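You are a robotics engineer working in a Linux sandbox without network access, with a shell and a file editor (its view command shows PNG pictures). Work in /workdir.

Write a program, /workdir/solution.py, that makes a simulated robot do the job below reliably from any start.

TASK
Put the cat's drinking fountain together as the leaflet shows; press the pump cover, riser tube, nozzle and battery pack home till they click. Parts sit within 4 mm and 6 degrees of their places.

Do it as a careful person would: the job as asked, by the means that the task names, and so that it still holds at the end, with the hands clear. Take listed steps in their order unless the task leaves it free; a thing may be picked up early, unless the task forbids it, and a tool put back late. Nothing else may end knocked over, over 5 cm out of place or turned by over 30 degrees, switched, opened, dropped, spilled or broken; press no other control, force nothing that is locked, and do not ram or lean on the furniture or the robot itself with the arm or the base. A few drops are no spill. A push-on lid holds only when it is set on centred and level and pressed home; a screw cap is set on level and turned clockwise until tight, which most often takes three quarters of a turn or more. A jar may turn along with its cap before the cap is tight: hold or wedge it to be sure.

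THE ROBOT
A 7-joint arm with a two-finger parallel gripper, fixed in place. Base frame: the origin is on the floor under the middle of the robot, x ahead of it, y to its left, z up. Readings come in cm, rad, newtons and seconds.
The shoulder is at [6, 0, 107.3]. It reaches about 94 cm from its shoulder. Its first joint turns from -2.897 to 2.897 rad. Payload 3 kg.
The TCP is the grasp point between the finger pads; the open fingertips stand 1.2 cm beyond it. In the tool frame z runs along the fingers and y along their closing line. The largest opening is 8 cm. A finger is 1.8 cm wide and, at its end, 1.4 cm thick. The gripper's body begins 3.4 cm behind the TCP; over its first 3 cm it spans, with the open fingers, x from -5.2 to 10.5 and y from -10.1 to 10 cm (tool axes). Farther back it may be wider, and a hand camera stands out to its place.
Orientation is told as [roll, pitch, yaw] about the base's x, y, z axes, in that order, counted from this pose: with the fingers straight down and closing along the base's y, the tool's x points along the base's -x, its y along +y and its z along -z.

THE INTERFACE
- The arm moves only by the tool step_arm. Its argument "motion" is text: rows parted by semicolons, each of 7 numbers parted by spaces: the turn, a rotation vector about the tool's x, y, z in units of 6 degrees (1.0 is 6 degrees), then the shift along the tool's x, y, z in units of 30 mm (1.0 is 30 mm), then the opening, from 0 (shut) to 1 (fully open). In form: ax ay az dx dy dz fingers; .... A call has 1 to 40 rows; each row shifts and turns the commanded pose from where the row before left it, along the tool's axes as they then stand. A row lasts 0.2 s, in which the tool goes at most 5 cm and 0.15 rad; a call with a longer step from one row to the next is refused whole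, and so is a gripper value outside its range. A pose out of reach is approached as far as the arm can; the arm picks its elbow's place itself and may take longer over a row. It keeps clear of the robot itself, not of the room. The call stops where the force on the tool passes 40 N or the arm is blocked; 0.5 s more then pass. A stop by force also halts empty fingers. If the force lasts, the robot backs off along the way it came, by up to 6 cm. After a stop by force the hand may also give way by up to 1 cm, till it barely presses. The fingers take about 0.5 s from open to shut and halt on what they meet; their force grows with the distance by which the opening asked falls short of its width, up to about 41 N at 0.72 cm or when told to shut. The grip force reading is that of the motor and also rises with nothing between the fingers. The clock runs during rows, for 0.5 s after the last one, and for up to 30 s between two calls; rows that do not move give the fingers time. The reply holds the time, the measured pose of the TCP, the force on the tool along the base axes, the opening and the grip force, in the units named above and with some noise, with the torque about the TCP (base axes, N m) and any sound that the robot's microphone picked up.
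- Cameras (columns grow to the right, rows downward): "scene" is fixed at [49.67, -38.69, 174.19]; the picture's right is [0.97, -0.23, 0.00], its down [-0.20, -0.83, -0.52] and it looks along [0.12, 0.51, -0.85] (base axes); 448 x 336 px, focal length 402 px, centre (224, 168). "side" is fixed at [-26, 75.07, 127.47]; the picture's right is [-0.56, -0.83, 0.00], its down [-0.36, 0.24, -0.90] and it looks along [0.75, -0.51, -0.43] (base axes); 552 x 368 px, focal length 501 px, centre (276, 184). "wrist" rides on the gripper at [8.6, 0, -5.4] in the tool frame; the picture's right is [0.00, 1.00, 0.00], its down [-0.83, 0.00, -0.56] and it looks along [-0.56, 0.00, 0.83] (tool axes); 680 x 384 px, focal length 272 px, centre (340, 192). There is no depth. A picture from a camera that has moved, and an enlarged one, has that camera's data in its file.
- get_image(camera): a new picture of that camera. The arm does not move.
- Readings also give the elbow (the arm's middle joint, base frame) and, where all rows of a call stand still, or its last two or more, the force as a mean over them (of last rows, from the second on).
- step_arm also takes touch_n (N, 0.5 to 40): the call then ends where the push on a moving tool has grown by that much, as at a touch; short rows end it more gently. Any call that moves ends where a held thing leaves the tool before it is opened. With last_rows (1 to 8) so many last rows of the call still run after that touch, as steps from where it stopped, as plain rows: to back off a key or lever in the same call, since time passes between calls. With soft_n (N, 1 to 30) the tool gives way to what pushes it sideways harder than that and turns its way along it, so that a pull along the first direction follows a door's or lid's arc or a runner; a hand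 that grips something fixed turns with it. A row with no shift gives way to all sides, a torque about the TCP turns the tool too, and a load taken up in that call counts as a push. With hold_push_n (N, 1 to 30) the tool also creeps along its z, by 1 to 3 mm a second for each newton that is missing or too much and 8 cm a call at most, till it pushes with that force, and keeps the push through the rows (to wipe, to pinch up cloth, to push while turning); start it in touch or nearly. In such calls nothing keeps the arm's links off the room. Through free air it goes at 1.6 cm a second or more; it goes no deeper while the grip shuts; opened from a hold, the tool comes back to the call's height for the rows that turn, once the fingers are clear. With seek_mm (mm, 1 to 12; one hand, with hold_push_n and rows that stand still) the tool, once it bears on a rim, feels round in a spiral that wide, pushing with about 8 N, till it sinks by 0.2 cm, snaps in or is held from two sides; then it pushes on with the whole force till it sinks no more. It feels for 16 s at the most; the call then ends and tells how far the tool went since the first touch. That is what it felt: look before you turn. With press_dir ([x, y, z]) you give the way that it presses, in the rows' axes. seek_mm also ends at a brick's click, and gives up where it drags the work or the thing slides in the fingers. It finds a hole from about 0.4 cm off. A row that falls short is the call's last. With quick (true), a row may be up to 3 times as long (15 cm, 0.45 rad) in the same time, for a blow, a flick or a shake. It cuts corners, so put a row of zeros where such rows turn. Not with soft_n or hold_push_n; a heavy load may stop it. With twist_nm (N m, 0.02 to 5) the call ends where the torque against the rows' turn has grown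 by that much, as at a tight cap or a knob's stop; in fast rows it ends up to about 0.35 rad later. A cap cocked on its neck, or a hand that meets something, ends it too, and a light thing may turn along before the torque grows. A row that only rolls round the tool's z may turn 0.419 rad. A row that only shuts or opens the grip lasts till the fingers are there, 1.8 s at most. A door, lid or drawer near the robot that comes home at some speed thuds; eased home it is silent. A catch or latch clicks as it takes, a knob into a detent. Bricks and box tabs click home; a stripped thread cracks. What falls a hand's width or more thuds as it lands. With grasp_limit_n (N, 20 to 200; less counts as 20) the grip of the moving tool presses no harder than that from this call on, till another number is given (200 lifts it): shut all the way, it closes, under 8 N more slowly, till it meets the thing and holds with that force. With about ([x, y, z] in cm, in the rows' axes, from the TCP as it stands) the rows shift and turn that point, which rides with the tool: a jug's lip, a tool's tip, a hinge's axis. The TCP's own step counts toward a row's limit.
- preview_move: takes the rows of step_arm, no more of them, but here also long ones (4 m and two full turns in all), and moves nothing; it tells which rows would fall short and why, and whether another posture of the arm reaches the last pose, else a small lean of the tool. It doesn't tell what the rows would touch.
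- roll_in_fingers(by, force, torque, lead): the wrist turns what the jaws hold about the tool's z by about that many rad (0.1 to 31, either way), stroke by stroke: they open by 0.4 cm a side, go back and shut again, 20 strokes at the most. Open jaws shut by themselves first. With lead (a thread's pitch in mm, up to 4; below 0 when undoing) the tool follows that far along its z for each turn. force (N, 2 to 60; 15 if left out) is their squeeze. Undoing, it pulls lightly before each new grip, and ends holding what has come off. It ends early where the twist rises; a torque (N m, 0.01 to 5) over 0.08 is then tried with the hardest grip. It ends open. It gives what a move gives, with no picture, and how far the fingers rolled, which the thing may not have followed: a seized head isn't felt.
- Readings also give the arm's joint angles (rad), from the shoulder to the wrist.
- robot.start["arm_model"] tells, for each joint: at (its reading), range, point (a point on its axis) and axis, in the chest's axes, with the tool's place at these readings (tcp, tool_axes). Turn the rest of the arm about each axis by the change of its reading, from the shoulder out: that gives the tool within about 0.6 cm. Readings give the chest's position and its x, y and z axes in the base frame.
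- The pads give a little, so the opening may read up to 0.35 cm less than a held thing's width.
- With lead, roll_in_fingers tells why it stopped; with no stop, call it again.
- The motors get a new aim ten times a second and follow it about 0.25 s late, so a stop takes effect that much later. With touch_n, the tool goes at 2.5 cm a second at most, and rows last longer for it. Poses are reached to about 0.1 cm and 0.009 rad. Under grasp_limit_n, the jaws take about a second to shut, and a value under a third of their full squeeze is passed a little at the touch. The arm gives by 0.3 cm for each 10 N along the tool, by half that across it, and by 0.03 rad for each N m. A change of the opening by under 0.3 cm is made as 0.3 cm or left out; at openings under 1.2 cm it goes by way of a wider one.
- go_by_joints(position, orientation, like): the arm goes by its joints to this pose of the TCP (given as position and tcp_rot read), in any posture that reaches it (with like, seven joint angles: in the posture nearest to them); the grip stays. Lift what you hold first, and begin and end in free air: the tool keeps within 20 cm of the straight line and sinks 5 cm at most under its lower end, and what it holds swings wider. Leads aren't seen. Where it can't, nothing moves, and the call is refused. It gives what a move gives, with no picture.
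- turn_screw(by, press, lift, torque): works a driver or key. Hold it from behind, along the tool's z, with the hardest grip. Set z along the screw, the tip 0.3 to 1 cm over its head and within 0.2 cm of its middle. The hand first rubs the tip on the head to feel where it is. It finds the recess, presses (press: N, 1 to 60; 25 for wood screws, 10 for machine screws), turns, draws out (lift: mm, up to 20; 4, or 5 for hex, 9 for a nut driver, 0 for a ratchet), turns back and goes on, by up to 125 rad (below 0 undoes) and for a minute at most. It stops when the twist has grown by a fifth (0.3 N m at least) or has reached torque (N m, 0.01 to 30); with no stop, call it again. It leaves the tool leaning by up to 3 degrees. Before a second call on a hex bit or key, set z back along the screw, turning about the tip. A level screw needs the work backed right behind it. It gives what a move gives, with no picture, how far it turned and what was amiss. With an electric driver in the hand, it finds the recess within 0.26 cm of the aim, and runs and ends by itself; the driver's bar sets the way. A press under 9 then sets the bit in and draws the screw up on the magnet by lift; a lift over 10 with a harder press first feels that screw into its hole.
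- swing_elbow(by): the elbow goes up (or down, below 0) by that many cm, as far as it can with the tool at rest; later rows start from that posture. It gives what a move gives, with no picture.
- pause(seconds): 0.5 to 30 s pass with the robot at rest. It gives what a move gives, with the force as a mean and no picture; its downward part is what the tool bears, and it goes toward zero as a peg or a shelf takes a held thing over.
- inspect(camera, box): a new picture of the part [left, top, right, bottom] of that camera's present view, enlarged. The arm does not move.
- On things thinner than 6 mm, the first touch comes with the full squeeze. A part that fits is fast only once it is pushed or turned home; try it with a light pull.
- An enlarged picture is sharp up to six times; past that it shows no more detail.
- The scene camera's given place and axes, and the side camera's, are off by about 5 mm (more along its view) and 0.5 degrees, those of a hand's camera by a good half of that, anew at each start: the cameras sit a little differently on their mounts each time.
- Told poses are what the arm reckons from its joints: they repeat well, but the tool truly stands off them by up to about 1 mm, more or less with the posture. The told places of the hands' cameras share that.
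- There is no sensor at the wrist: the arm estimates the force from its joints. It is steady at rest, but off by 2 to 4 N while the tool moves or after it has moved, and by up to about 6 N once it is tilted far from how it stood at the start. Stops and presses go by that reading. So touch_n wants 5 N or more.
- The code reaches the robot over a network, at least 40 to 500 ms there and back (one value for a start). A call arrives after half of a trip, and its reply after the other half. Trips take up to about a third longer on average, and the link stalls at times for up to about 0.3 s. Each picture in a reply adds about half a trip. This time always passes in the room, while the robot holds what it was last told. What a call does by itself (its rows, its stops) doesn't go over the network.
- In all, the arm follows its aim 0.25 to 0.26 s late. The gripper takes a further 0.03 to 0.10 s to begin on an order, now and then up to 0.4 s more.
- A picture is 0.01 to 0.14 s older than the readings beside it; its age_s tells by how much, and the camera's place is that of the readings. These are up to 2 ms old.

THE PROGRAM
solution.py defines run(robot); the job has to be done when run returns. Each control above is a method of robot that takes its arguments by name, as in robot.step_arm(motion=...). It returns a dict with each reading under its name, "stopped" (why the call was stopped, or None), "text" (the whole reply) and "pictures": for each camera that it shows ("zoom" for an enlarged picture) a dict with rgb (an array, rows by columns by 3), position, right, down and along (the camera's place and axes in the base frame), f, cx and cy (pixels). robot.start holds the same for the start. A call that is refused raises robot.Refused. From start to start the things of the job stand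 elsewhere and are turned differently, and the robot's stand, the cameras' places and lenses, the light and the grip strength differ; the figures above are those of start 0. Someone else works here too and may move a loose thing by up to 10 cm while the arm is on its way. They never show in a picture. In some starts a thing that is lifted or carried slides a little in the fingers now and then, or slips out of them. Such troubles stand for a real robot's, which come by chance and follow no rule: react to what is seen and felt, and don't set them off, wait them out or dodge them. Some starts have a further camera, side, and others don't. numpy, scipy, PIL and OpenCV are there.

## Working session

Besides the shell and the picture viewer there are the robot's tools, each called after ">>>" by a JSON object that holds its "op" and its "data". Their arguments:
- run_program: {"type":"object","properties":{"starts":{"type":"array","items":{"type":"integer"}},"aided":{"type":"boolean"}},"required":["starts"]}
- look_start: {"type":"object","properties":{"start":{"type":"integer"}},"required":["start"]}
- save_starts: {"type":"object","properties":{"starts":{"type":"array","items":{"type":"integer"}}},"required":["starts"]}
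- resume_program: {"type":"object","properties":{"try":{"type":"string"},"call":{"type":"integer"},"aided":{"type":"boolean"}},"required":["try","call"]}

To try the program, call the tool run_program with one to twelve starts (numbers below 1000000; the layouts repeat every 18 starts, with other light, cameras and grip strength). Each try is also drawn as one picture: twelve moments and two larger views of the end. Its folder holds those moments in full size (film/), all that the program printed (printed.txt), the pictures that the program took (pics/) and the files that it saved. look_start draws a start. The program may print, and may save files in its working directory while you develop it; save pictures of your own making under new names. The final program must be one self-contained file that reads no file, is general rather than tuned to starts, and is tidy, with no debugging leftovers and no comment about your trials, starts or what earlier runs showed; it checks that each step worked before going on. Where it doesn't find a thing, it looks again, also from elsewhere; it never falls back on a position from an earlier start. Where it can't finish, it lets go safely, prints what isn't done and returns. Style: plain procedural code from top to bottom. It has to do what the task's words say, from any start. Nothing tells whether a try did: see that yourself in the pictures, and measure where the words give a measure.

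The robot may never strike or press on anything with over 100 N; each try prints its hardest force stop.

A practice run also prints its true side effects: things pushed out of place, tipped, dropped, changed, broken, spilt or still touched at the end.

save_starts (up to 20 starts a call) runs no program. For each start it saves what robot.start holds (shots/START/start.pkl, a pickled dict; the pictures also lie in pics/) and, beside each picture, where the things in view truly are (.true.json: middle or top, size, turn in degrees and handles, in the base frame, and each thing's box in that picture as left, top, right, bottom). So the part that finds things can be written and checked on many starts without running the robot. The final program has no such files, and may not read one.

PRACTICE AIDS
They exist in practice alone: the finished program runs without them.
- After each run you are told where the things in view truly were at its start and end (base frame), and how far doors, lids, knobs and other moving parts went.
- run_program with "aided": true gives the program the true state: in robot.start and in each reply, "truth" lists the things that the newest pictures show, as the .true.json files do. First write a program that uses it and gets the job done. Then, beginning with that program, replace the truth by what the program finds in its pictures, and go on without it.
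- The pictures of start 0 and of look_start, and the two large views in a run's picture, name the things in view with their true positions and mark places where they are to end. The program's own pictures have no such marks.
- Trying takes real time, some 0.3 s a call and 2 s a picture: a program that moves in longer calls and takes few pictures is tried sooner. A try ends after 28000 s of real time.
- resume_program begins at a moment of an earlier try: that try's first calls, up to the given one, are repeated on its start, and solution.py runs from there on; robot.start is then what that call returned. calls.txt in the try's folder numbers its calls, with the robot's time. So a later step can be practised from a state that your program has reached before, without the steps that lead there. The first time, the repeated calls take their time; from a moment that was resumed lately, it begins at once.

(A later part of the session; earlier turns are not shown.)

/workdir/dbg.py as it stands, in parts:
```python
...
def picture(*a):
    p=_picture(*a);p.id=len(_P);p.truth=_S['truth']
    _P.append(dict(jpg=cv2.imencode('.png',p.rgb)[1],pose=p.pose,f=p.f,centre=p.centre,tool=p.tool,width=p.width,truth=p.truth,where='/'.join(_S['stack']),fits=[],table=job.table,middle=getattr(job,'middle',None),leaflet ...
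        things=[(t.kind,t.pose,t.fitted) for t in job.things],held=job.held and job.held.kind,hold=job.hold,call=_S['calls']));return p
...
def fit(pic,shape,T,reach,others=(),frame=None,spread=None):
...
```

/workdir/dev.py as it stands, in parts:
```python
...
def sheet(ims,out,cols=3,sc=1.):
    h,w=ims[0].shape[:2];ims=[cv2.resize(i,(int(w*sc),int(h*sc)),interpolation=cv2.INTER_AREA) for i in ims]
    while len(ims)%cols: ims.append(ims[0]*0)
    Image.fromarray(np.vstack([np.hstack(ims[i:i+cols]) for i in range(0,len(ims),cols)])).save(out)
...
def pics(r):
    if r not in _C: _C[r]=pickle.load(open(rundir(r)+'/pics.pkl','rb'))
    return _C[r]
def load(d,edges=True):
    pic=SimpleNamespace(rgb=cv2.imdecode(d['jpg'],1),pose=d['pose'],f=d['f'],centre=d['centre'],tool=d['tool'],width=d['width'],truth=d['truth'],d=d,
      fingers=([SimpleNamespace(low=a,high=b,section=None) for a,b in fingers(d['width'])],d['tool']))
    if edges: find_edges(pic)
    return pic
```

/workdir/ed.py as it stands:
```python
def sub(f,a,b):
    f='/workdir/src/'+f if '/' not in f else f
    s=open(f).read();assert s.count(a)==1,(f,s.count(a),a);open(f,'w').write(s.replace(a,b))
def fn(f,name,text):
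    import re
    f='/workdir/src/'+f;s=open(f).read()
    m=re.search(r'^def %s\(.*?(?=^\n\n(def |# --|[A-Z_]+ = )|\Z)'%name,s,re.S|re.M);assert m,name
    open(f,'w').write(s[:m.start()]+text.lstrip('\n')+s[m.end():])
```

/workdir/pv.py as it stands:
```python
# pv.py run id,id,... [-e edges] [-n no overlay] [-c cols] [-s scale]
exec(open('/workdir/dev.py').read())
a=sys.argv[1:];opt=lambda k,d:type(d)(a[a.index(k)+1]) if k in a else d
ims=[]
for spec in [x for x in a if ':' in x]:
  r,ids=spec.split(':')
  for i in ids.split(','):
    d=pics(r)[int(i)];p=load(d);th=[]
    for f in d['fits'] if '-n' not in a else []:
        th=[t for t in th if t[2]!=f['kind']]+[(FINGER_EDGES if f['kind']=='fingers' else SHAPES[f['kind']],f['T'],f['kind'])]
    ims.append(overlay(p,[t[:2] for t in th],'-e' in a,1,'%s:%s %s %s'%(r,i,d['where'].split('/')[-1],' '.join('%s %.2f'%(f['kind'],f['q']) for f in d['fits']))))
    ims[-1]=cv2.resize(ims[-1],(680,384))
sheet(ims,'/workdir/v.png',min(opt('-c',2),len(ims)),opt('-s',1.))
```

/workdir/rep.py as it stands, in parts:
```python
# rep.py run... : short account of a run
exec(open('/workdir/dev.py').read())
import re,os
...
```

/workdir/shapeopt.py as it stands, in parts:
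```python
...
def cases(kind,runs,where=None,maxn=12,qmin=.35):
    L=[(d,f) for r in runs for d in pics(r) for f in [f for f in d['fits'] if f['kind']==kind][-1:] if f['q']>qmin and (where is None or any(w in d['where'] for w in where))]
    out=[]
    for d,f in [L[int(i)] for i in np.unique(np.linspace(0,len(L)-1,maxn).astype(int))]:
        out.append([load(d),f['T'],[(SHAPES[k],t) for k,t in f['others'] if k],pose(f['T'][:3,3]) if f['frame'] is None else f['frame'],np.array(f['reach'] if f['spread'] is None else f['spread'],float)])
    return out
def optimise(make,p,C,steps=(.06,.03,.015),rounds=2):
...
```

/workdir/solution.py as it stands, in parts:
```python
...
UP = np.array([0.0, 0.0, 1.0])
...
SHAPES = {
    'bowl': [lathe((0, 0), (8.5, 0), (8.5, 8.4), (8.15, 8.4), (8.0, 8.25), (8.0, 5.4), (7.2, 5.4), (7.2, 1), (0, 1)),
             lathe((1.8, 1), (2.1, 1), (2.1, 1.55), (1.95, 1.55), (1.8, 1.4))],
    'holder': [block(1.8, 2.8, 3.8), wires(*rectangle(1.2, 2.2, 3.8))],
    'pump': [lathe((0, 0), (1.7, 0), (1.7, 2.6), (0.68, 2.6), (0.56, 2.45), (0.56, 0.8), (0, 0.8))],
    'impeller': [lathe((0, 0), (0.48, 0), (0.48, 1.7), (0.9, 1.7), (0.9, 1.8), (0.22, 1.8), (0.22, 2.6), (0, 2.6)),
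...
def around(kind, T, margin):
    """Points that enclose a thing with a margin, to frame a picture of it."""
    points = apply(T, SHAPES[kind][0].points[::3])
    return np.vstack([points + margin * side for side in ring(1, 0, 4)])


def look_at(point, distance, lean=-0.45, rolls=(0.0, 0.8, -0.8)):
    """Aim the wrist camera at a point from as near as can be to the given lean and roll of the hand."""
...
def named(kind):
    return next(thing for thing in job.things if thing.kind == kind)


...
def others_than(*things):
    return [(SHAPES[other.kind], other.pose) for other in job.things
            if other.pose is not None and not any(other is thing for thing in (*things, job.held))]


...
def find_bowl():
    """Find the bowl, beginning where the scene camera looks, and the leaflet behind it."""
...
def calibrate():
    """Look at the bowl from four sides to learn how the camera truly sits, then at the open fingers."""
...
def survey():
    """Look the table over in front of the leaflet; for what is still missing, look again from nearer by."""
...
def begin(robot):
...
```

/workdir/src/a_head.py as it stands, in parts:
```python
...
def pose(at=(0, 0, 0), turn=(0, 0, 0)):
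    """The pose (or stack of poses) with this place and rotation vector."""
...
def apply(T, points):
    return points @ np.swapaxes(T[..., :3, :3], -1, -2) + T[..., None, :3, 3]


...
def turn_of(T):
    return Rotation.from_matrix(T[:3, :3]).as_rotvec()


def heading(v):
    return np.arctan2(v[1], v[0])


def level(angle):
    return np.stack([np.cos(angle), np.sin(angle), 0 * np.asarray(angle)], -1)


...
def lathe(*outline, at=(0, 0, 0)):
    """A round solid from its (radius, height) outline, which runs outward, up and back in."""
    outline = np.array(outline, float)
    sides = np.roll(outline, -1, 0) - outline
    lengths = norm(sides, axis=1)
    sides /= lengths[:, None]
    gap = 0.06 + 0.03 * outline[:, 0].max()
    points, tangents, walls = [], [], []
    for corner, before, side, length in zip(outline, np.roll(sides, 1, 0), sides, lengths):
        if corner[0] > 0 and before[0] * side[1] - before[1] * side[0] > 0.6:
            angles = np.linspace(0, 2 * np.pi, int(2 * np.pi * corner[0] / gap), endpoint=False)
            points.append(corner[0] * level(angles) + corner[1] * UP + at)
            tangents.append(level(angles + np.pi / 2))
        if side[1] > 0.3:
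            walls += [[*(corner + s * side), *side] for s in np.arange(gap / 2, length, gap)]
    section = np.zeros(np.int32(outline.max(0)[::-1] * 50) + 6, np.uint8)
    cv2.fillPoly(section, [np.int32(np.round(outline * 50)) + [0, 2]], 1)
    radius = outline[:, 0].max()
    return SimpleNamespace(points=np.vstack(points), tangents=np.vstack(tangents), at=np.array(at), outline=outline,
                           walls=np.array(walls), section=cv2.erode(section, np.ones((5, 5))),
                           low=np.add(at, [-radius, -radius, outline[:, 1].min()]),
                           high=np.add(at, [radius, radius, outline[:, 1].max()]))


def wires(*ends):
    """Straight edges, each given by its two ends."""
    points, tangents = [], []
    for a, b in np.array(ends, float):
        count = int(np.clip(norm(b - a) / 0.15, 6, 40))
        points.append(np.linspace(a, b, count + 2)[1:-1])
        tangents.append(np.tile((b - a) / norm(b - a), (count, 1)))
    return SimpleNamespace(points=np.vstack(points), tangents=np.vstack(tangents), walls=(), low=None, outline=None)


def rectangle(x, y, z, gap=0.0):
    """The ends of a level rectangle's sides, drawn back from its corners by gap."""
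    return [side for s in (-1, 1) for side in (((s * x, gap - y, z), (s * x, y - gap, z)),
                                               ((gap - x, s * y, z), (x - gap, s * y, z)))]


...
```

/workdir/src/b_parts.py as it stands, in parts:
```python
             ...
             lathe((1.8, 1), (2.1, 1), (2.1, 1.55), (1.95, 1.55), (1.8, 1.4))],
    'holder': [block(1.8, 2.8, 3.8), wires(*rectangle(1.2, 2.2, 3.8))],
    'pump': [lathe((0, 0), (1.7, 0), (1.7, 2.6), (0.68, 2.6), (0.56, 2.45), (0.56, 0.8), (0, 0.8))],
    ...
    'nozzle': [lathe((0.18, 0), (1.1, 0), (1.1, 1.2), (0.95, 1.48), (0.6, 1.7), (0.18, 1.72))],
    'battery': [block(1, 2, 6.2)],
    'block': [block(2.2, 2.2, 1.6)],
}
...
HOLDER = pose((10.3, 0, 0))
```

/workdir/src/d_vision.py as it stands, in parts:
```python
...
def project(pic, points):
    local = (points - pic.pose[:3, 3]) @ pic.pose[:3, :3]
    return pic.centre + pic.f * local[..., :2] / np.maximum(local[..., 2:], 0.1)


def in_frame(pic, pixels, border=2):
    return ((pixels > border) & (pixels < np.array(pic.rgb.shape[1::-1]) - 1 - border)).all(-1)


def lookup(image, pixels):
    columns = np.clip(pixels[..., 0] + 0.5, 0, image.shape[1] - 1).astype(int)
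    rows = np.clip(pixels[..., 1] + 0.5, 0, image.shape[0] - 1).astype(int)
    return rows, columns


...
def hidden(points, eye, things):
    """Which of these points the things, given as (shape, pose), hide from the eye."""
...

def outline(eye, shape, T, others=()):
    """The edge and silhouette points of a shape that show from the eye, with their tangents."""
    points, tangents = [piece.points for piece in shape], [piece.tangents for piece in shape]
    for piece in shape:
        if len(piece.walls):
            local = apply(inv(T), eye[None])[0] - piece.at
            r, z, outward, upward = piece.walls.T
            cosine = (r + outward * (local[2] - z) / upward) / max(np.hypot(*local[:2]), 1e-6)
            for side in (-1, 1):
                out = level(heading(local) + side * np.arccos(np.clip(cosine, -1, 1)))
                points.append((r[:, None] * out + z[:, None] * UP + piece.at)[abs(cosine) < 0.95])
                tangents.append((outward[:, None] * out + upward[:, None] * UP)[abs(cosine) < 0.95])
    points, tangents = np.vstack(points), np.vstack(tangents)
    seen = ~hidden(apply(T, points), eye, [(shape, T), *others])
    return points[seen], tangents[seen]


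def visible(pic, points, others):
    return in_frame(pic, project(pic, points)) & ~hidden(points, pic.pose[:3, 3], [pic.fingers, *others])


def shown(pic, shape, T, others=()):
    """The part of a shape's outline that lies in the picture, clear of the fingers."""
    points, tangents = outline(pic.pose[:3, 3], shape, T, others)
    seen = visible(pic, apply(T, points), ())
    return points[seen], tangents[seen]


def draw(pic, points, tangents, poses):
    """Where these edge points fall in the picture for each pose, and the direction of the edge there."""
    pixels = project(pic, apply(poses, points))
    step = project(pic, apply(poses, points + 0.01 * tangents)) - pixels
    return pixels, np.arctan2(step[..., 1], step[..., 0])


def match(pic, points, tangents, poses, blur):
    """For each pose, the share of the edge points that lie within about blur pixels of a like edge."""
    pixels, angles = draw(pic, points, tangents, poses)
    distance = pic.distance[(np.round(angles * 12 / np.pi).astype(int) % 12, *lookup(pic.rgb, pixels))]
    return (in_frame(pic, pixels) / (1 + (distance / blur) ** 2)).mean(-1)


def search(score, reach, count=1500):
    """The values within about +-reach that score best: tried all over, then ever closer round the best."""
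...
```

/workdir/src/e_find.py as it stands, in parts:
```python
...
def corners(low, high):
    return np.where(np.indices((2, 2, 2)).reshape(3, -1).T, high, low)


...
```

```bash
cd /workdir; grep -E "fit#.*(battery|holder)" runs/016_start2/log.txt | head -12 | cut -c1-150;  sed -n '/ 456 .*advance battery/,/ 485 /p' runs/016_start2/log.txt | grep "touch_n" | cut -c1-150; grep -E "fit#.*impeller" runs/016_start1/log.txt | head -3 | cut -c1-150
```

```text
 415  467.1    fit#93 battery q0.53 d [ 0.34 -0.05 -0.  ] [0.  0.  2.5] ERR [0.09, 0.06, -0.03] tilt 90.0/90
 420  471.3    fit#94 battery q0.47 d [-0.1   0.07 -0.  ] [-0.  -0.  -0.1] ERR [-0.01, 0.12, -0.03] tilt 90.0/90
 426  478.4   fit#95 battery q0.63 d [-0.24  0.02  0.06] [-0.2  1.1 -0. ] ERR [0.21, -0.06, -0.02] tilt 91.1/90
 429  484.3    fit#96 battery q0.66 d [-0.04  0.01  0.05] [-0.1 -0.3  0. ] ERR [-0.3, 0.24, -0.1] tilt 89.8/89
 438  497.5    fit#98 battery q0.57 d [ 0.06  0.24 -0.  ] [0.  0.  2.5] ERR [-0.13, 0.12, -0.03] tilt 90.0/90
 441  500.4    fit#99 battery q0.42 d [-0.06  0.07 -0.  ] [ 0.   0.  -0.3] ERR [-0.18, 0.2, -0.03] tilt 90.0/90
 447  507.2   fit#100 battery q0.58 d [-0.51  0.08  0.25] [-0.5  0.9  0. ] ERR [0.24, -0.1, -0.08] tilt 89.1/90
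 451  512.0    fit#101 battery q0.74 d [-0.38 -0.08  0.18] [ 0.1 -1.4  0. ] ERR [-0.14, 0.24, -0.73] tilt 1.4/1
 460  521.5    fit#103 battery q0.45 d [ 0.13 -0.3   0.  ] [-0.   0.  -0.5] ERR [0.04, -0.07, -0.03] tilt 0.0/0
 463  524.0    fit#104 battery q0.47 d [ 0.01 -0.09 -0.  ] [ 0.  -0.  -5.2] ERR [0.05, -0.16, -0.03] tilt 0.0/0
 472  537.0     fit#105 battery q0.51 d [ 0.01 -0.04  0.28] [ 0.2  2.4 -0. ] ERR [-0.08, 0.45, -0.35] tilt 2.6/0
 472  537.0    fit#105 holder q0.51 d [-0.18 -0.24 -0.  ] [ 0.  -0.  -0.3] 
 465  527.1   step 6 {'touch_n': 7} [33.69, -37.27, 79.82] [-0.002, -0.001, -1.029] F [-2.4, -0.3, 2.0] w 5.5 0.1  
 478  543.7   step 23 {'touch_n': 6} [49.99, -33.36, 83.25] [0.007, -0.178, 1.571] F [-1.7, 0.8, 1.2] w 4.12 25.9  stopped in row 10: the force on the
  69   66.5    fit#21 impeller q0.62 d [ 0.56 -0.07  0.  ] [ -0.    0.  -17.7] ERR [-0.09, -0.02, 0.05] tilt 0.0/0
  73   72.1    fit#22 impeller q0.00 d [0. 0. 0.] [-0. -0. -0.] ERR [-0.09, -0.02, 0.05] tilt 0.0/0
  79   78.2    fit#24 impeller q0.60 d [0.28 0.43 0.  ] [  0.   -0.  -16.5] ERR [-0.12, -0.02, 0.05] tilt 0.0/0
```

```bash
cd /workdir; python3 pv.py 16.2:93,94,101,104,105,107 16.1:22 16.0:89 -s 0.85
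```

```text
(no output)
```

View /workdir/v.png

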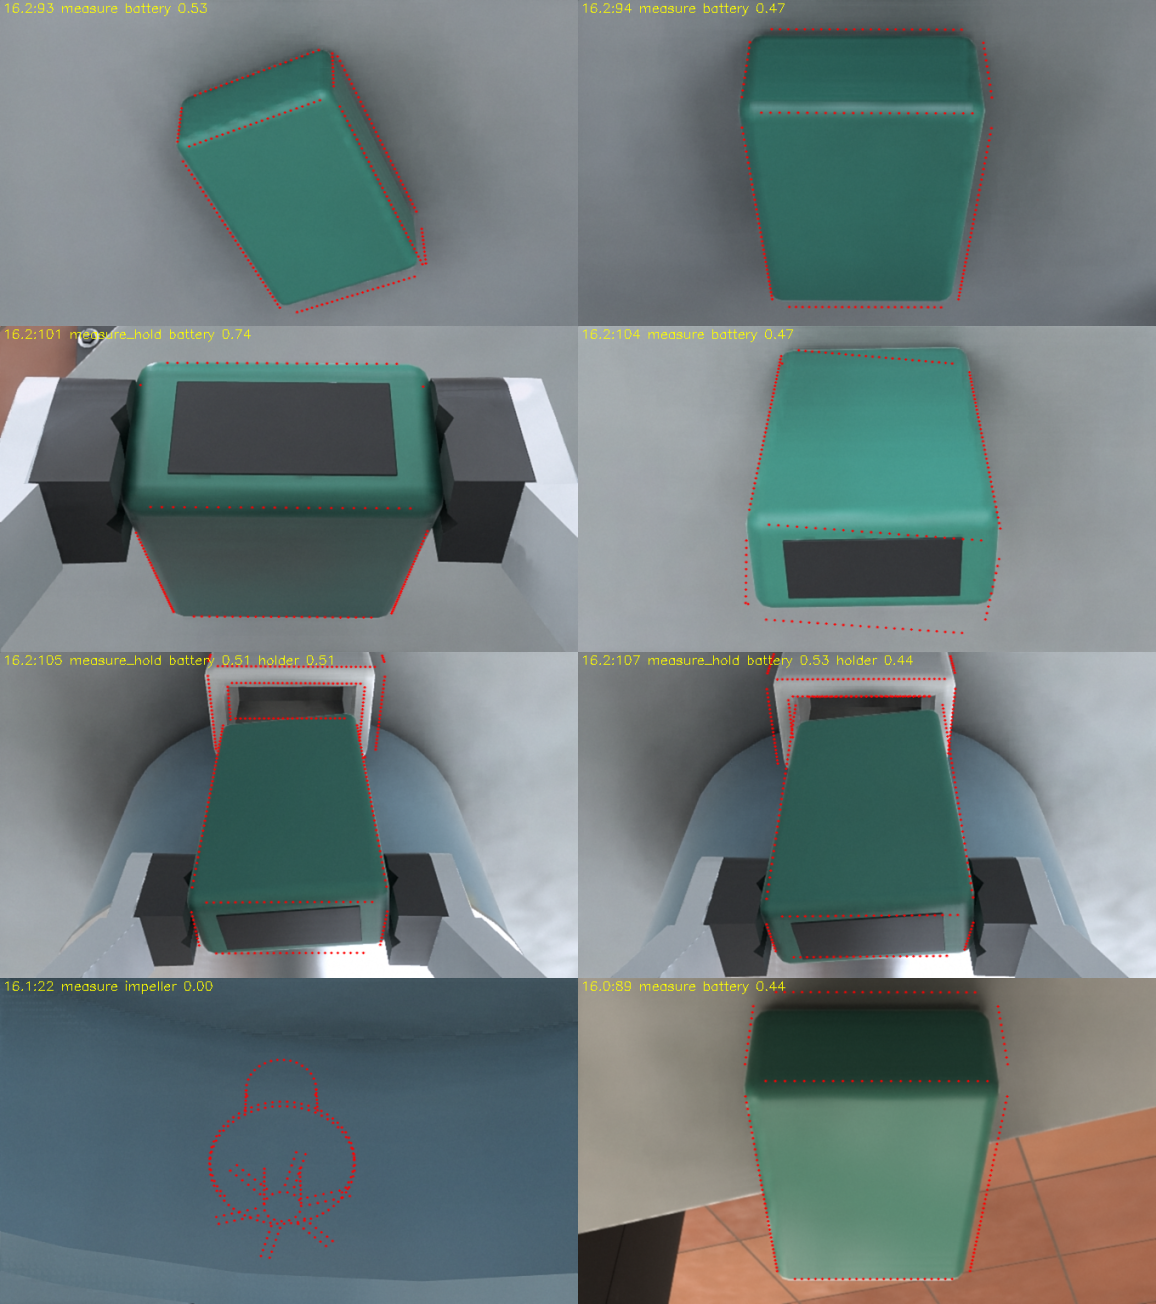

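```bash
cd /workdir; python3 - <<'EOF'
exec(open('/workdir/dev.py').read())
ims=[]
for r in ['16.0','16.2','16.3','16.4','16.5','16.1']:
    P=pics(r);H=[t for k,t,f in P[10]['things'] if k=='holder'][0];c=[]
    for i,d in enumerate(P):
        if d['held'] is None and i>2 and d['f']<700:
            p=load(d,False);v=p.pose[:3,3]-H[:3,3];px=project(p,apply(H,corners((-2.5,-3.5,0),(2.5,3.5,4))))
            if in_frame(p,px).all() and v@H[:3,0]>3: c.append((p.f/norm(v),i,p,px))
    for _,i,p,px in sorted(c,key=lambda x:-x[0])[:2]:
        m=px.mean(0);h=np.ptp(px,axis=0).max()/2;s=170/h
        if i<8: p.pose=p.pose@inv(inv(pics(r)[2]['pose'])@pics(r)[2]['tool'])@np.eye(4)@inv(np.eye(4)) if 0 else p.pose
        im=cv2.warpAffine(p.rgb,np.array([[s,0,170-s*m[0]],[0,s,170-s*m[1]]]),(340,340),flags=cv2.INTER_CUBIC);cv2.putText(im,'%s:%d'%(r,i),(3,14),0,.5,(255,255,0),1);ims.append(im)
sheet(ims[:8],'v.png',4)
EOF
```

```text
Traceback (most recent call last):
  File "<stdin>", line 7, in <module>
TypeError: 'NoneType' object is not subscriptable
```

View /workdir/v.png

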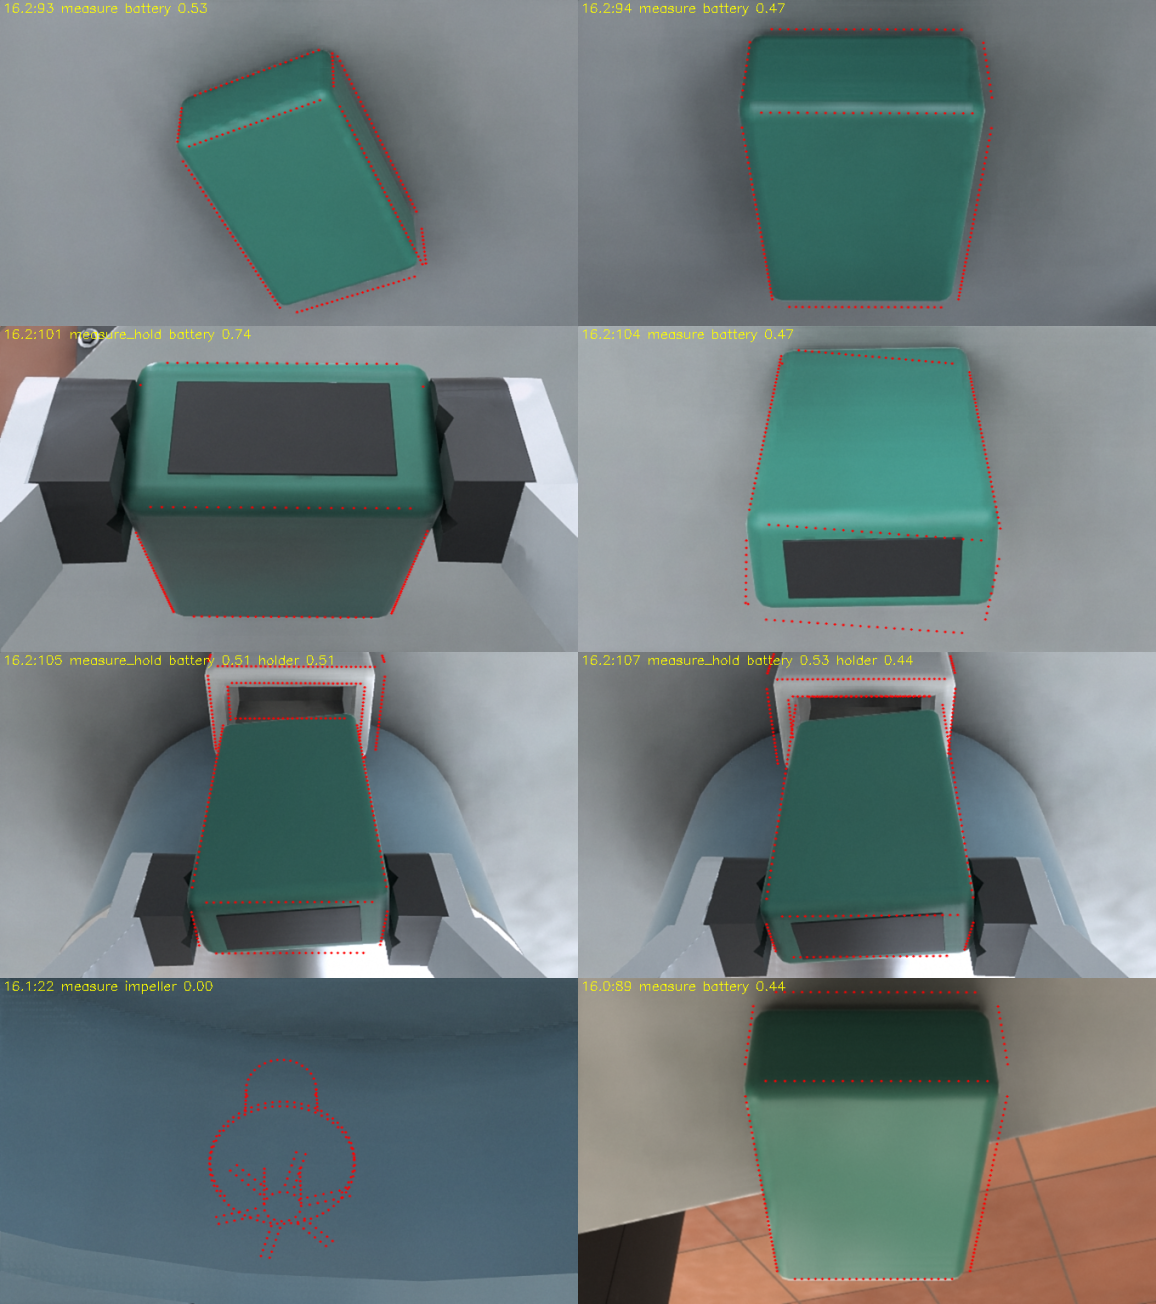

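```bash
cd /workdir; cat > build.py <<'EOF'
import glob,sys,re
s=''.join(open(f).read() for f in sorted(glob.glob('/workdir/src/[a-z]_*.py')))
if 'final' not in sys.argv:
    for a in sys.argv[1:]: s+='\n\n'+open(a).read()
    names=[n for n in 'find_bowl calibrate survey locate measure choose_grip pick measure_hold put_down line_up insert press let_go check_seated advance get_clear overview press_down nudge right_up reseat follow_bowl check_bowl final_check tap_down'.split() if 'def %s('%n in s]
    s+='\nWRAP=%r\n'%names+open('/workdir/dbg.py').read()
open('/workdir/solution.py','w').write(s);compile(s,'s','exec');print(len(s.splitlines()),'lines')
EOF
cat > x_holder.py <<'EOF'
def run(robot):
    begin(robot);find_bowl();calibrate();survey()
    H=named('holder')
    for roll,lean,dist in ((0,-.5,19),(-1.05,-.2,18),(1.0,-.2,18),(-1.9,-.1,18),(2.0,-.1,18),(3.1,-.15,18),(0,0,18),(0,-.25,18)):
        try: look_at(H.pose[:3,3]+3.5*UP,dist,lean,(roll,))
        except RuntimeError: continue
        pic=picture(around('holder',H.pose,.7));fit(pic,SHAPES['holder'],H.pose,(.4,.4,0,0,0,.05),others_than(H))
EOF
python3 build.py x_holder.py
```

```text
1334 lines
```

>>> {"op": "run_program", "data": {"starts": [2], "aided": true}}

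```text
start 2: the program ran to its end; ended at 87 s after 72 calls; force stops 0; side effects: none; picture: runs/017_start2/film.png
truly, at the start (base frame, cm): cat fountain bowl middle [49.9, -24.4, 78.2], turned -90.0 degrees; fountain pump middle [47.3, 7.9, 75.3], turned -15.0 degrees; impeller middle [47.4, -0.9, 75.3], turned 99.0 degrees; foam sleeve middle [35.0, -10.6, 75.7], turned -13.0 degrees; filter basket middle [59.4, -2.1, 75.7], turned 90.0 degrees; carbon filter middle [34.0, -48.7, 74.8], turned 32.0 degrees; carbon filter middle [62.8, -44.9, 74.8], turned 43.0 degrees; carbon filter middle [33.0, -60.4, 74.8], turned -59.0 degrees; steel drinking dish middle [49.0, -51.1, 75.1], turned 179.0 degrees; flower spout middle [32.3, -37.3, 74.8], turned -167.0 degrees; pump cover middle [53.5, 14.8, 75.6], turned -23.0 degrees; riser tube middle [44.0, -7.5, 74.9], turned 125.0 degrees; nozzle middle [32.9, -26.6, 74.8], turned -174.0 degrees; battery pack middle [64.1, -61.0, 75.0], turned 157.0 degrees; small drying block middle [37.8, 0.5, 74.8], turned -90.0 degrees
truly, at the end (base frame, cm): cat fountain bowl middle [49.9, -24.4, 78.2], turned -90.0 degrees; fountain pump middle [47.3, 7.9, 75.3], turned -15.0 degrees; impeller middle [47.4, -0.9, 75.3], turned 99.0 degrees; foam sleeve middle [35.0, -10.6, 75.7], turned -13.0 degrees; filter basket middle [59.4, -2.1, 75.7], turned 90.0 degrees; carbon filter middle [34.0, -48.7, 74.8], turned 32.0 degrees; carbon filter middle [62.8, -44.9, 74.8], turned 43.0 degrees; carbon filter middle [33.0, -60.4, 74.8], turned -59.0 degrees; steel drinking dish middle [49.0, -51.1, 75.1], turned 179.0 degrees; flower spout middle [32.3, -37.3, 74.8], turned -167.0 degrees; pump cover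 middle [53.5, 14.8, 75.6], turned -23.0 degrees; riser tube middle [44.0, -7.5, 74.9], turned 125.0 degrees; nozzle middle [32.9, -26.6, 74.8], turned -174.0 degrees; battery pack middle [64.1, -61.0, 75.0], turned 157.0 degrees; fountain leaflet middle [81.1, -34.0, 87.3], turned -90.0 degrees; small drying block middle [37.8, 0.5, 74.8], turned -90.0 degrees
calls 72 pics 24 cpu 13 t 86.4
```

```bash
cd /workdir; python3 pv.py 17:16,18,21,22 -s 0.9
```

```text
(no output)
```

View /workdir/v.png

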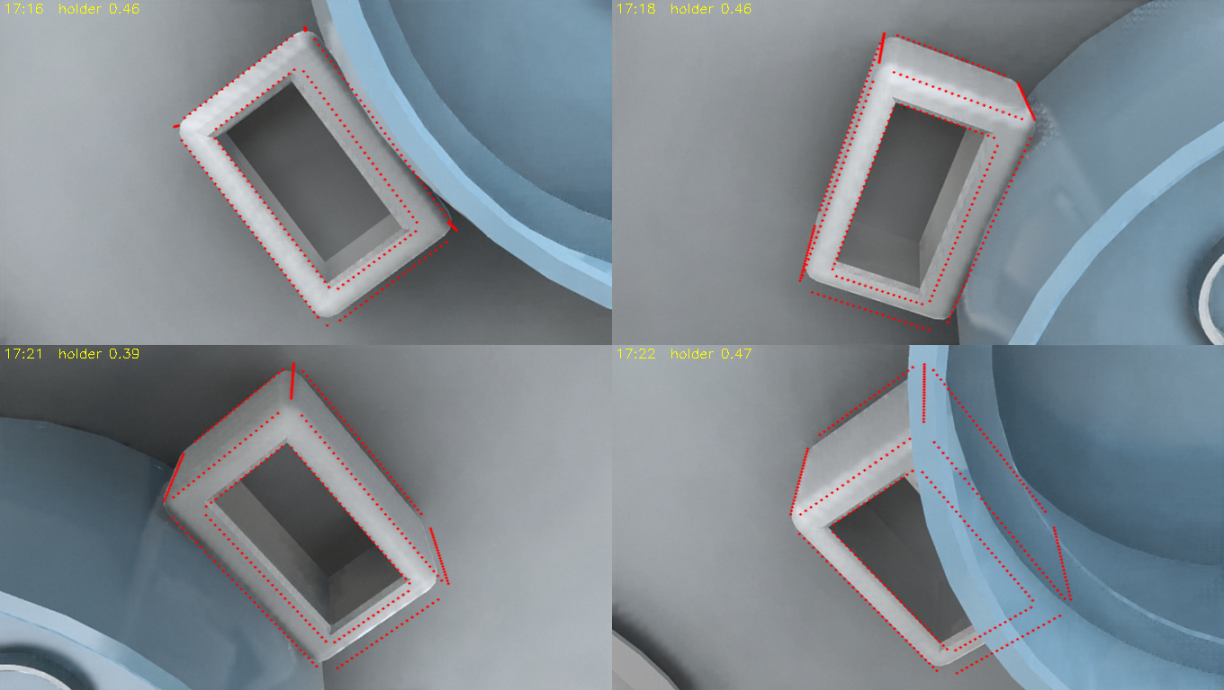

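```bash
cd /workdir; python3 - <<'EOF'
exec(open('/workdir/ed.py').read())
sub('a_head.py',"""walls=np.array(walls), section""","""walls=np.array(walls), rounding=0, section""")
sub('a_head.py',"""walls=(), low=None, outline=None)""","""walls=(), rounding=0, low=None, outline=None)""")
fn('a_head.py','block','''
def block(x, y, z, rounding):
    """A box with rounded edges that stands on its origin, with these half widths and this height."""
    posts = [((i * x, j * y, rounding), (i * x, j * y, z - rounding)) for i in (-1, 1) for j in (-1, 1)]
    piece = wires(*rectangle(x, y, 0, rounding), *rectangle(x, y, z, rounding), *posts)
    piece.outward = np.sign(piece.points - z / 2 * UP) * (abs(piece.tangents) < 0.5)
    piece.low, piece.high = np.array([-x, -y, 0]) + 0.7 * rounding, np.array([x, y, z]) - 0.7 * rounding
    piece.rounding, piece.section = rounding, None
    return piece
''')
fn('d_vision.py','outline','''
def outline(eye, shape, T, others=()):
    """The edge and silhouette points of a shape that show from the eye, with their tangents."""
    points, tangents = [], []
    for piece in shape:
        local = apply(inv(T), eye[None])[0]
        if piece.rounding:
            core = piece.points - piece.rounding * piece.outward
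            out = np.cross(piece.tangents, local - core)
            out /= norm(out, axis=1, keepdims=True)
            facing = (out * piece.outward).sum(1, keepdims=True)
            points.append((core + piece.rounding * np.sign(facing) * out)[abs(facing[:, 0]) > 1])
            tangents.append(piece.tangents[abs(facing[:, 0]) > 1])
            continue
        points.append(piece.points)
        tangents.append(piece.tangents)
        if len(piece.walls):
            local -= piece.at
            r, z, outward, upward = piece.walls.T
            cosine = (r + outward * (local[2] - z) / upward) / max(np.hypot(*local[:2]), 1e-6)
            for side in (-1, 1):
                out = level(heading(local) + side * np.arccos(np.clip(cosine, -1, 1)))
                points.append((r[:, None] * out + z[:, None] * UP + piece.at)[abs(cosine) < 0.95])
                tangents.append((outward[:, None] * out + upward[:, None] * UP)[abs(cosine) < 0.95])
    points, tangents = np.vstack(points), np.vstack(tangents)
    seen = ~hidden(apply(T, points), eye, [(shape, T), *others])
    return points[seen], tangents[seen]
''')
sub('b_parts.py',"[block(1.8, 2.8, 3.8), wires(*rectangle(1.2, 2.2, 3.8))]","[block(1.7, 2.7, 3.8, 0.3), wires(*rectangle(1.2, 2.2, 3.8), *rectangle(1.05, 2.05, 3.65))]")
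sub('b_parts.py',"[block(1, 2, 6.2)]","[block(1, 2, 6.2, 0.3), wires(*rectangle(0.6, 1.45, 6.2))]")
sub('b_parts.py',"[block(2.2, 2.2, 1.6)]","[block(2.2, 2.2, 1.6, 0.1)]")
EOF
cat > t1.py <<'EOF'
exec(open('/workdir/shapeopt.py').read())
def holder(x,y,z,r,a,b,c,e): return [block(x,y,z,r),wires(*rectangle(a,b,z),*rectangle(a-c,b-c,z-e))]
def refit(C,sh):
    for c in C: c[1]=fit(c[0],sh,c[1],np.maximum(c[4],0)*(c[4]>0)*[1,1,1,1,1,1.5],c[2],c[3])[0]
C=cases('holder',[17],maxn=8,qmin=.3);p=dict(x=1.7,y=2.7,z=3.8,r=.3,a=1.2,b=2.2,c=.15,e=.15)
for _ in range(2): refit(C,holder(**p));p=optimise(holder,p,C,(.12,.06,.03,.015),1)
B=[t for k,t,f in pics(17)[-1]['things'] if k=='bowl'][0]
for c in C: print((inv(B)@c[1])[:3,3],np.degrees(turn_of(inv(B)@c[1])[2]).round(1),end=' ')
def bat(x,y,z,r,a,b,h): return [block(x,y,z,r),wires(*rectangle(a,b,h))]
print();C=cases('battery',['16.2','16.3'],['locate','pick'],14,.3);p=dict(x=1,y=2,z=6.2,r=.3,a=.6,b=1.45,h=6.2)
for _ in range(2): refit(C,bat(**p));p=optimise(bat,p,C,(.12,.06,.03,.015),1)
EOF
time python3 t1.py
```

```text
start 0.450 7
0.513 {'x': 1.7, 'y': 2.715, 'z': 3.71, 'r': 0.42, 'a': 1.2, 'b': 2.08, 'c': 0.15, 'e': 0.15}
start 0.535 7
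0.561 {'x': 1.7, 'y': 2.715, 'z': 3.695, 'r': 0.39, 'a': 1.185, 'b': 2.08, 'c': 0.135, 'e': 0.135}
[10.391 -0.024 -0.   ] 0.2 [10.351  0.     0.   ] 0.2 [10.405 -0.064 -0.   ] -0.0 [10.375  0.102 -0.   ] 0.1 [10.444  0.016  0.   ] 0.0 [10.362 -0.065 -0.   ] 0.2 [10.352 -0.035 -0.   ] 0.3 
start 0.698 14
0.798 {'x': 1, 'y': 2, 'z': 6.155, 'r': 0.3, 'a': 0.6, 'b': 1.405, 'h': 6.2}
start 0.798 14
0.798 {'x': 1, 'y': 2, 'z': 6.155, 'r': 0.3, 'a': 0.6, 'b': 1.405, 'h': 6.2}
real	0m17.680s
user	0m17.130s
sys	0m0.612s
```

```bash
cd /workdir; cat > t1.py <<'EOF'
exec(open('/workdir/shapeopt.py').read())
from scipy.ndimage import maximum_filter
C=cases('holder',[17],maxn=8,qmin=.3)
B=[t for k,t,f in pics(17)[-1]['things'] if k=='bowl'][0]@HOLDER
for ax in (0,1):
    us=np.arange(-3,3,.02);zs=np.arange(2.6,4.4,.02);acc=np.zeros((len(zs),len(us)));s=np.linspace(-1,1,20)*(1.8 if ax==0 else .9)
    for c in C:
        for i,z in enumerate(zs):
            P=np.zeros((len(us),20,3));P[...,ax]=us[:,None];P[...,1-ax]=s;P[...,2]=z;t=np.zeros_like(P);t[...,1-ax]=1
            px,an=draw(c[0],P.reshape(-1,3),t.reshape(-1,3),B);d=c[0].distance[(np.round(an*12/np.pi).astype(int)%12,*lookup(c[0].rgb,px))]
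            acc[i]+=(1/(1+(d/1.5)**2)).reshape(len(us),-1).mean(1)/len(C)
    pk=np.argwhere((acc==maximum_filter(acc,7)));pk=sorted(pk,key=lambda p:-acc[tuple(p)])[:12]
    print('xy'[ax],' '.join('(%.2f,%.2f)%.2f'%(us[j],zs[i],acc[i,j]) for i,j in sorted(pk,key=lambda p:p[1])))
def holder(x,y,z,r,a,b,c,e): return [block(x,y,z,r),wires(*rectangle(a,b,z),*rectangle(a-c,b-c,z-e))]
for z in (3.2,3.4,3.6):
    for c in C: c[1]=fit(c[0],holder(1.7,2.7,z,.3,1.2,2.2,.15,.15),B,(.2,.2,0,0,0,.02),c[2],c[3])[0]
    optimise(holder,dict(x=1.7,y=2.7,z=z,r=.3,a=1.2,b=2.2,c=.15,e=.15),C,(.06,.03,.015),1)
    print(np.array([(inv(B)@c[1])[:2,3] for c in C]).T)
EOF
time python3 t1.py
```

```text
x (-1.82,3.64)0.47 (-1.74,3.44)0.51 (-1.02,3.76)0.45 (-0.96,3.42)0.59 (0.80,4.40)0.47 (0.94,4.12)0.45 (1.14,3.48)0.89 (1.18,3.68)0.69 (1.26,3.24)0.57 (1.32,3.10)0.56 (1.66,3.60)0.66 (1.78,3.34)0.82
y (-2.74,3.34)0.65 (-2.38,3.58)0.48 (-2.26,4.14)0.51 (-2.20,4.24)0.48 (-2.18,3.96)0.48 (-2.10,3.60)0.80 (-1.98,3.48)0.77 (2.12,3.48)0.77 (2.24,3.60)0.74 (2.70,3.42)0.49 (2.82,3.44)0.63 (2.88,3.30)0.66
start 0.409 7
0.462 {'x': 1.7, 'y': 2.745, 'z': 3.245, 'r': 0.375, 'a': 1.2, 'b': 2.185, 'c': 0.135, 'e': 0.165}
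[[-0.028  0.27  -0.08   0.248 -0.003  0.287  0.169]
 [ 0.093  0.092  0.266 -0.146 -0.125  0.075  0.043]]
start 0.502 7
0.574 {'x': 1.73, 'y': 2.745, 'z': 3.4, 'r': 0.39, 'a': 1.2, 'b': 2.2, 'c': 0.15, 'e': 0.09}
[[ 0.106  0.171  0.071  0.168  0.055  0.184  0.109]
 [ 0.081  0.062  0.146 -0.026 -0.106  0.072  0.138]]
start 0.475 7
0.605 {'x': 1.7, 'y': 2.805, 'z': 3.54, 'r': 0.39, 'a': 1.2, 'b': 2.2, 'c': 0.15, 'e': 0.15}
[[ 0.106  0.131  0.09   0.139  0.085  0.146  0.094]
 [ 0.076  0.056  0.104  0.022  0.031  0.115 -0.014]]
real	0m9.127s
user	0m8.800s
sys	0m0.486s
```

```bash
cd /workdir; cat > t1.py <<'EOF'
exec(open('/workdir/shapeopt.py').read())
C=cases('holder',[17],maxn=8,qmin=.3)
B=[t for k,t,f in pics(17)[-1]['things'] if k=='bowl'][0]@pose((10.39,.07,0))
def holder(x,y,z,r,a,b,c,e): return [block(x,y,z,r),wires(*rectangle(a,b,z),*rectangle(a-c,b-c,z-e))]
for c in C: c[1]=B
optimise(holder,dict(x=1.7,y=2.75,z=3.6,r=.35,a=1.17,b=2.17,c=.12,e=.12),C,(.03,.015),2)
print(np.array([(inv(B)@c[1])[:2,3] for c in C]).T)
EOF
time python3 t1.py
```

```text
start 0.643 7
0.704 {'x': 1.7, 'y': 2.81, 'z': 3.585, 'r': 0.38, 'a': 1.17, 'b': 2.17, 'c': 0.12, 'e': 0.12}
[[ 0.008  0.009  0.005  0.023  0.01   0.022 -0.014]
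 [-0.013  0.003  0.003 -0.014 -0.013  0.006  0.011]]
real	0m3.533s
user	0m3.528s
sys	0m0.181s
```

```bash
cd /workdir; cat > lg.py <<'EOF'
import sys,re,glob
a=sys.argv[1].split('.');D=sorted(glob.glob('/workdir/runs/%03d_start%s'%(int(a[0]),a[1] if a[1:] else '*')))[0]
lo,hi=int(sys.argv[2]),int(sys.argv[3]);pat=sys.argv[4] if sys.argv[4:] else '.'
for l in open(D+'/log.txt'):
    w=l.split()
    if w and w[0].isdigit() and lo<=int(w[0])<=hi and re.search(pat,l) and not re.match(r'>(measure|line_up|locate|overview|choose|let_go)|=',w[2]):
        l=' '.join([w[0]]+w[2:]).replace('stopped in row','STOP').replace('the force on the tool changed by as much as was asked','touch').replace("{'touch_n': ","T{").replace("{'hold_push_n': ","P{").replace(', ',' ').replace('-0. ','0 ').replace('0. ','0 ')
        l=re.sub(r'; the commanded.*','',l)
        print(l[:170])
EOF
python3 lg.py 16.0 205 240 'fit|touch'; echo; python3 lg.py 16.4 284 312 'fit|touch'; echo; python3 lg.py 16.5 219 240; echo; python3 lg.py 16.3 333 350
```

```text
206 step 6 T{7} [41.75 59.58 76.77] [0.004 0.005 -0.007] F [-0.6 -1.1 -0.1] w 3.67 0.2
213 fit#48 basket q0.67 d [ 0.01 0 -0.02] [ 0.2 0 -0.2] ERR [-0.1 -0.01 0.07] tilt 0.4/0
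215 step 35 T{6} [58.42 26.01 85.88] [0.004 0.002 0.52] F [2.3 0.2 -2.1] w 2.11 41.0 STOP 25: touch
217 fit#49 basket q0.68 d [0 0 0.] [ 0 0 -0.] ERR [-0.04 0.04 -0.0] tilt 0.1/0
219 step 34 T{6} [58.4 26.06 89.04] [0.005 0.002 0.511] F [1.0 0.9 -2.1] w 2.11 41.1 STOP 7: touch
221 fit#50 basket q0.67 d [0 0 0.] [ 0 0 0.] ERR [-0.1 0.07 0.0] tilt 0.4/1
223 fit#51 basket q0.68 d [0 0 0.] [ 0 0 0.] ERR [-0.1 0.07 -0.01] tilt 0.4/1
225 step 35 T{6} [58.53 26.04 89.18] [0.011 0.009 0.518] F [1.1 0.7 -0.4] w 2.11 40.6 STOP 8: touch
227 fit#52 basket q0.67 d [ 0 0 -0.] [0 0 -0.] ERR [-0.14 -0.0 0.05] tilt 0.4/1
229 fit#53 basket q0.68 d [ 0 0 0.] [0 0 -0.] ERR [-0.09 0.05 0.03] tilt 0.1/0
231 step 35 T{6} [58.32 25.98 83.35] [0.005 0.002 0.518] F [4.9 0.0 0.1] w 2.11 40.8
236 fit#54 basket q0.64 d [ 0.03 0.06 -0.02] [-0.2 0 0.2] ERR [-0.1 0.0 -0.01] tilt 0.2/0
236 fit#54 basket q0.62 d [-0.01 -0.01 0 ] [0 0 0.1] ERR [-0.1 -0.01 0.01] tilt 0.0/0

285 step 7 T{7} [65.69 45.24 76.0] [-0.002 0.0 0.518] F [-0.5 0.7 -2.2] w 5.88 0.0
292 fit#68 filter q0.70 d [-0.02 0 0 ] [0 0 0.] ERR [0.1 0.1 -0.03] tilt 0.2/0
292 fit#68 basket q0.47 d [-0.07 0 0 ] [0 0 0.7] ERR [0.11 0.08 0.05] tilt 0.0/0
294 fit#69 filter q0.69 d [0 0 0.] [0 -0.1 0 ] ERR [0.11 0.08 0.04] tilt 0.3/0
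294 fit#69 basket q0.42 d [-0.02 -0.02 0 ] [0 0 0.] ERR [0.09 0.06 0.05] tilt 0.0/0
296 fit#70 filter q0.67 d [0 0 0.] [ 0.1 0 0 ] ERR [0.14 0.07 0.05] tilt 0.2/0
296 fit#70 basket q0.48 d [0 0.01 0 ] [0 0 0.] ERR [0.09 0.08 0.05] tilt 0.0/0
298 step 7 T{6} [13.73 57.01 82.05] [0.0 0.005 2.717] F [-0.2 -0.3 1.1] w 4.24 27.8 STOP 7: touch
300 fit#71 filter q0.69 d [ 0.01 0 -0.01] [0 0.1 0 ] ERR [0.16 0.12 -0.02] tilt 0.4/0
300 fit#71 basket q0.47 d [ 0 0.01 0 ] [0 0 0.] ERR [0.1 0.09 0.05] tilt 0.0/0
302 fit#72 filter q0.68 d [0 0 0.] [0 0 0.] ERR [0.14 0.12 0.05] tilt 0.2/0
302 fit#72 basket q0.43 d [-0.01 0.02 0 ] [ 0 0 -0.] ERR [0.09 0.11 0.05] tilt 0.0/0
304 fit#73 filter q0.68 d [ 0 0 -0.] [0 0 0.] ERR [0.14 0.13 0.05] tilt 0.2/0
304 fit#73 basket q0.46 d [ 0 0 -0.] [0 0 0.] ERR [0.09 0.11 0.05] tilt 0.0/0
306 step 7 T{6} [13.74 57.01 82.02] [-0.002 -0.003 2.717] F [-1.1 1.2 0.6] w 4.24 28.6 STOP 7: touch
308 fit#74 filter q0.67 d [ 0 0 -0.] [ 0.1 0.1 0 ] ERR [0.12 0.15 0.05] tilt 0.2/0
308 fit#74 basket q0.45 d [ 0.01 0.01 0 ] [0 0 0.] ERR [0.1 0.12 0.05] tilt 0.0/0
310 step 7 T{6} [13.86 57.05 82.11] [-0.002 -0.003 2.717] F [0.3 0.0 3.0] w 4.24 27.7 STOP 7: touch
312 fit#75 filter q0.67 d [-0.01 0 0.01] [ 0.1 0 0 ] ERR [0.04 0.14 -0.02] tilt 0.3/0
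312 fit#75 basket q0.45 d [-0.01 -0.03 0 ] [0 0 0.1] ERR [0.09 0.09 0.05] tilt 0.0/0

219 fit#51 riser q0.80 d [ 0.02 -0.03 0.03] [-0.2 -0.1 0 ] ERR [-0.01 0.04 0.02] tilt 0.2/0
219 fit#51 riser q0.74 d [0 0.03 0 ] [0 0 -0.] ERR [-0.0 0.06 -0.01] tilt 0.0/0
219 >advance basket
221 step 10 [-17.23 61.89 98.63] [0.0 0.456 1.929] F [2.1 -1.1 -1.2] w 7.96 0.0
223 fit#53 basket q0.88 d [ 0.13 0.07 0 ] [0 0 0.] ERR [-0.07 0.07 0.01] tilt 0.0/0
223 fit#53 basket q0.64 d [0 0 -0.] [0 0 -0.1] ERR [-0.08 0.06 0.01] tilt 0.0/0
224 grip True ([-16.88 61.26 76.81 -0.0 0.0 0.0 -0.64] (3.7 2.2))
224 >pick basket
225 step 7 [-16.84 61.16 81.8] [-0.003 -0.002 1.291] F [0.6 -0.9 0.3] w 3.69 0.1
226 fit#54 basket q0.84 d [ 0.03 0.06 0 ] [0 0 0.] ERR [-0.04 0.13 0.01] tilt 0.0/0
226 fit#54 basket q0.66 d [0 -0.01 0 ] [0 0 0.] ERR [-0.04 0.12 0.01] tilt 0.0/0
227 step 1 [-16.83 61.24 79.77] [-0.003 0.0 1.293] F [0.1 -1.3 -1.4] w 3.69 0.1
228 step 6 T{7} [-16.77 61.22 76.72] [-0.005 0.0 1.293] F [0.1 -0.8 -1.1] w 3.69 0.2
229 step 1 [-16.77 61.21 76.74] [-0.003 0.0 1.293] F [0.3 -0.5 -1.1] w 2.13 24.4
230 step 3 [-16.76 61.21 79.23] [-0.005 0.0 1.293] F [1.8 -0.9 0.9] w 2.13 23.6
230 >insert basket
232 step 3 [-16.82 61.21 90.44] [-0.003 0.0 1.293] F [1.7 -0.9 -0.2] w 0.0 18.5 STOP 3: the held thing left the tool
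232 ! it slipped out of the fingers
232 ! it slipped out of the fingers
232 >get_clear
233 step 1 [-16.81 61.21 90.43] [-0.003 0.0 1.293] F [1.9 -0.8 -0.2] w 0.99 0.1
234 step 4 [-16.82 61.18 95.42] [-0.004 0.0 1.295] F [-0.5 -1.5 0.0] w 0.99 0.1
234 >advance basket
236 step 6 [-15.95 58.9 98.63] [0.0 0.307 1.929] F [2.4 -2.1 0.1] w 8.01 0.0
238 fit#56 basket q0.81 d [ 0.1 -0.23 0 ] [0 0 0.] ERR [-0.0 0.12 0.01] tilt 0.0/0
238 fit#56 basket q0.64 d [0 -0.01 0 ] [0 0 -0.3] ERR [-0.0 0.11 0.01] tilt 0.0/0
239 grip True ([-16.9 61.41 76.81 -0.0 0.0 0.0 -0.64] (3.7 2.2))
239 >pick basket
240 step 6 [-16.81 61.41 81.85] [0.0 0.0 1.287] F [1.0 -1.5 0.6] w 3.69 0.0

333 step 10 [63.86 38.13 93.84] [0.0 0.309 0.581] F [-0.6 1.1 -0.7] w 7.99 0.0
335 fit#77 flower q0.65 d [ 0.11 0 0 ] [ 0 0 -0.] ERR [0.06 -0.0 -0.07] tilt 0.0/0
336 grip True ([65.06 38.5 75.78 0.0 -0.0 0.0 -0.05] (7.0 5.5))
336 >pick flower
337 step 4 [64.95 38.49 80.78] [0.0 0.0 0.522] F [-0.6 -0.2 -0.4] w 6.98 0.1
338 fit#78 flower q0.53 d [-0.03 0.05 0 ] [ 0 0 -0.] ERR [0.04 0.05 -0.07] tilt 0.0/0
339 step 1 [64.97 38.66 78.8] [0.0 0.0 0.522] F [0.1 0.2 -0.3] w 6.98 0.1
340 step 6 T{7} [64.92 38.64 75.77] [0.0 0.0 0.522] F [-1.0 0.7 -0.4] w 6.98 0.0
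341 step 1 [64.93 38.63 75.75] [-0.002 0.0 0.522] F [-1.0 0.7 -0.3] w 0.0 28.1
341 ! the fingers missed it
341 ! the fingers missed it
341 >get_clear
342 step 1 [64.93 38.63 75.75] [-0.002 0.0 0.522] F [-0.9 0.7 -0.3] w 1.01 0.1
343 step 4 [64.89 38.63 80.7] [-0.002 0.0 0.522] F [-0.1 0.1 -0.2] w 1.01 0.2
343 >advance flower
345 step 4 [63.8 37.84 93.78] [-0.002 0.312 0.579] F [0.7 0.8 -0.3] w 7.99 0.1
348 step 2 [66.85 33.7 93.44] [0.0 0.173 0.506] F [-1.1 1.1 -0.2] w 7.99 0.0
350 fit#81 flower q0.65 d [0.07 0.14 0 ] [ 0 0 -0.] ERR [-0.08 0.04 -0.07] tilt 0.0/0
```

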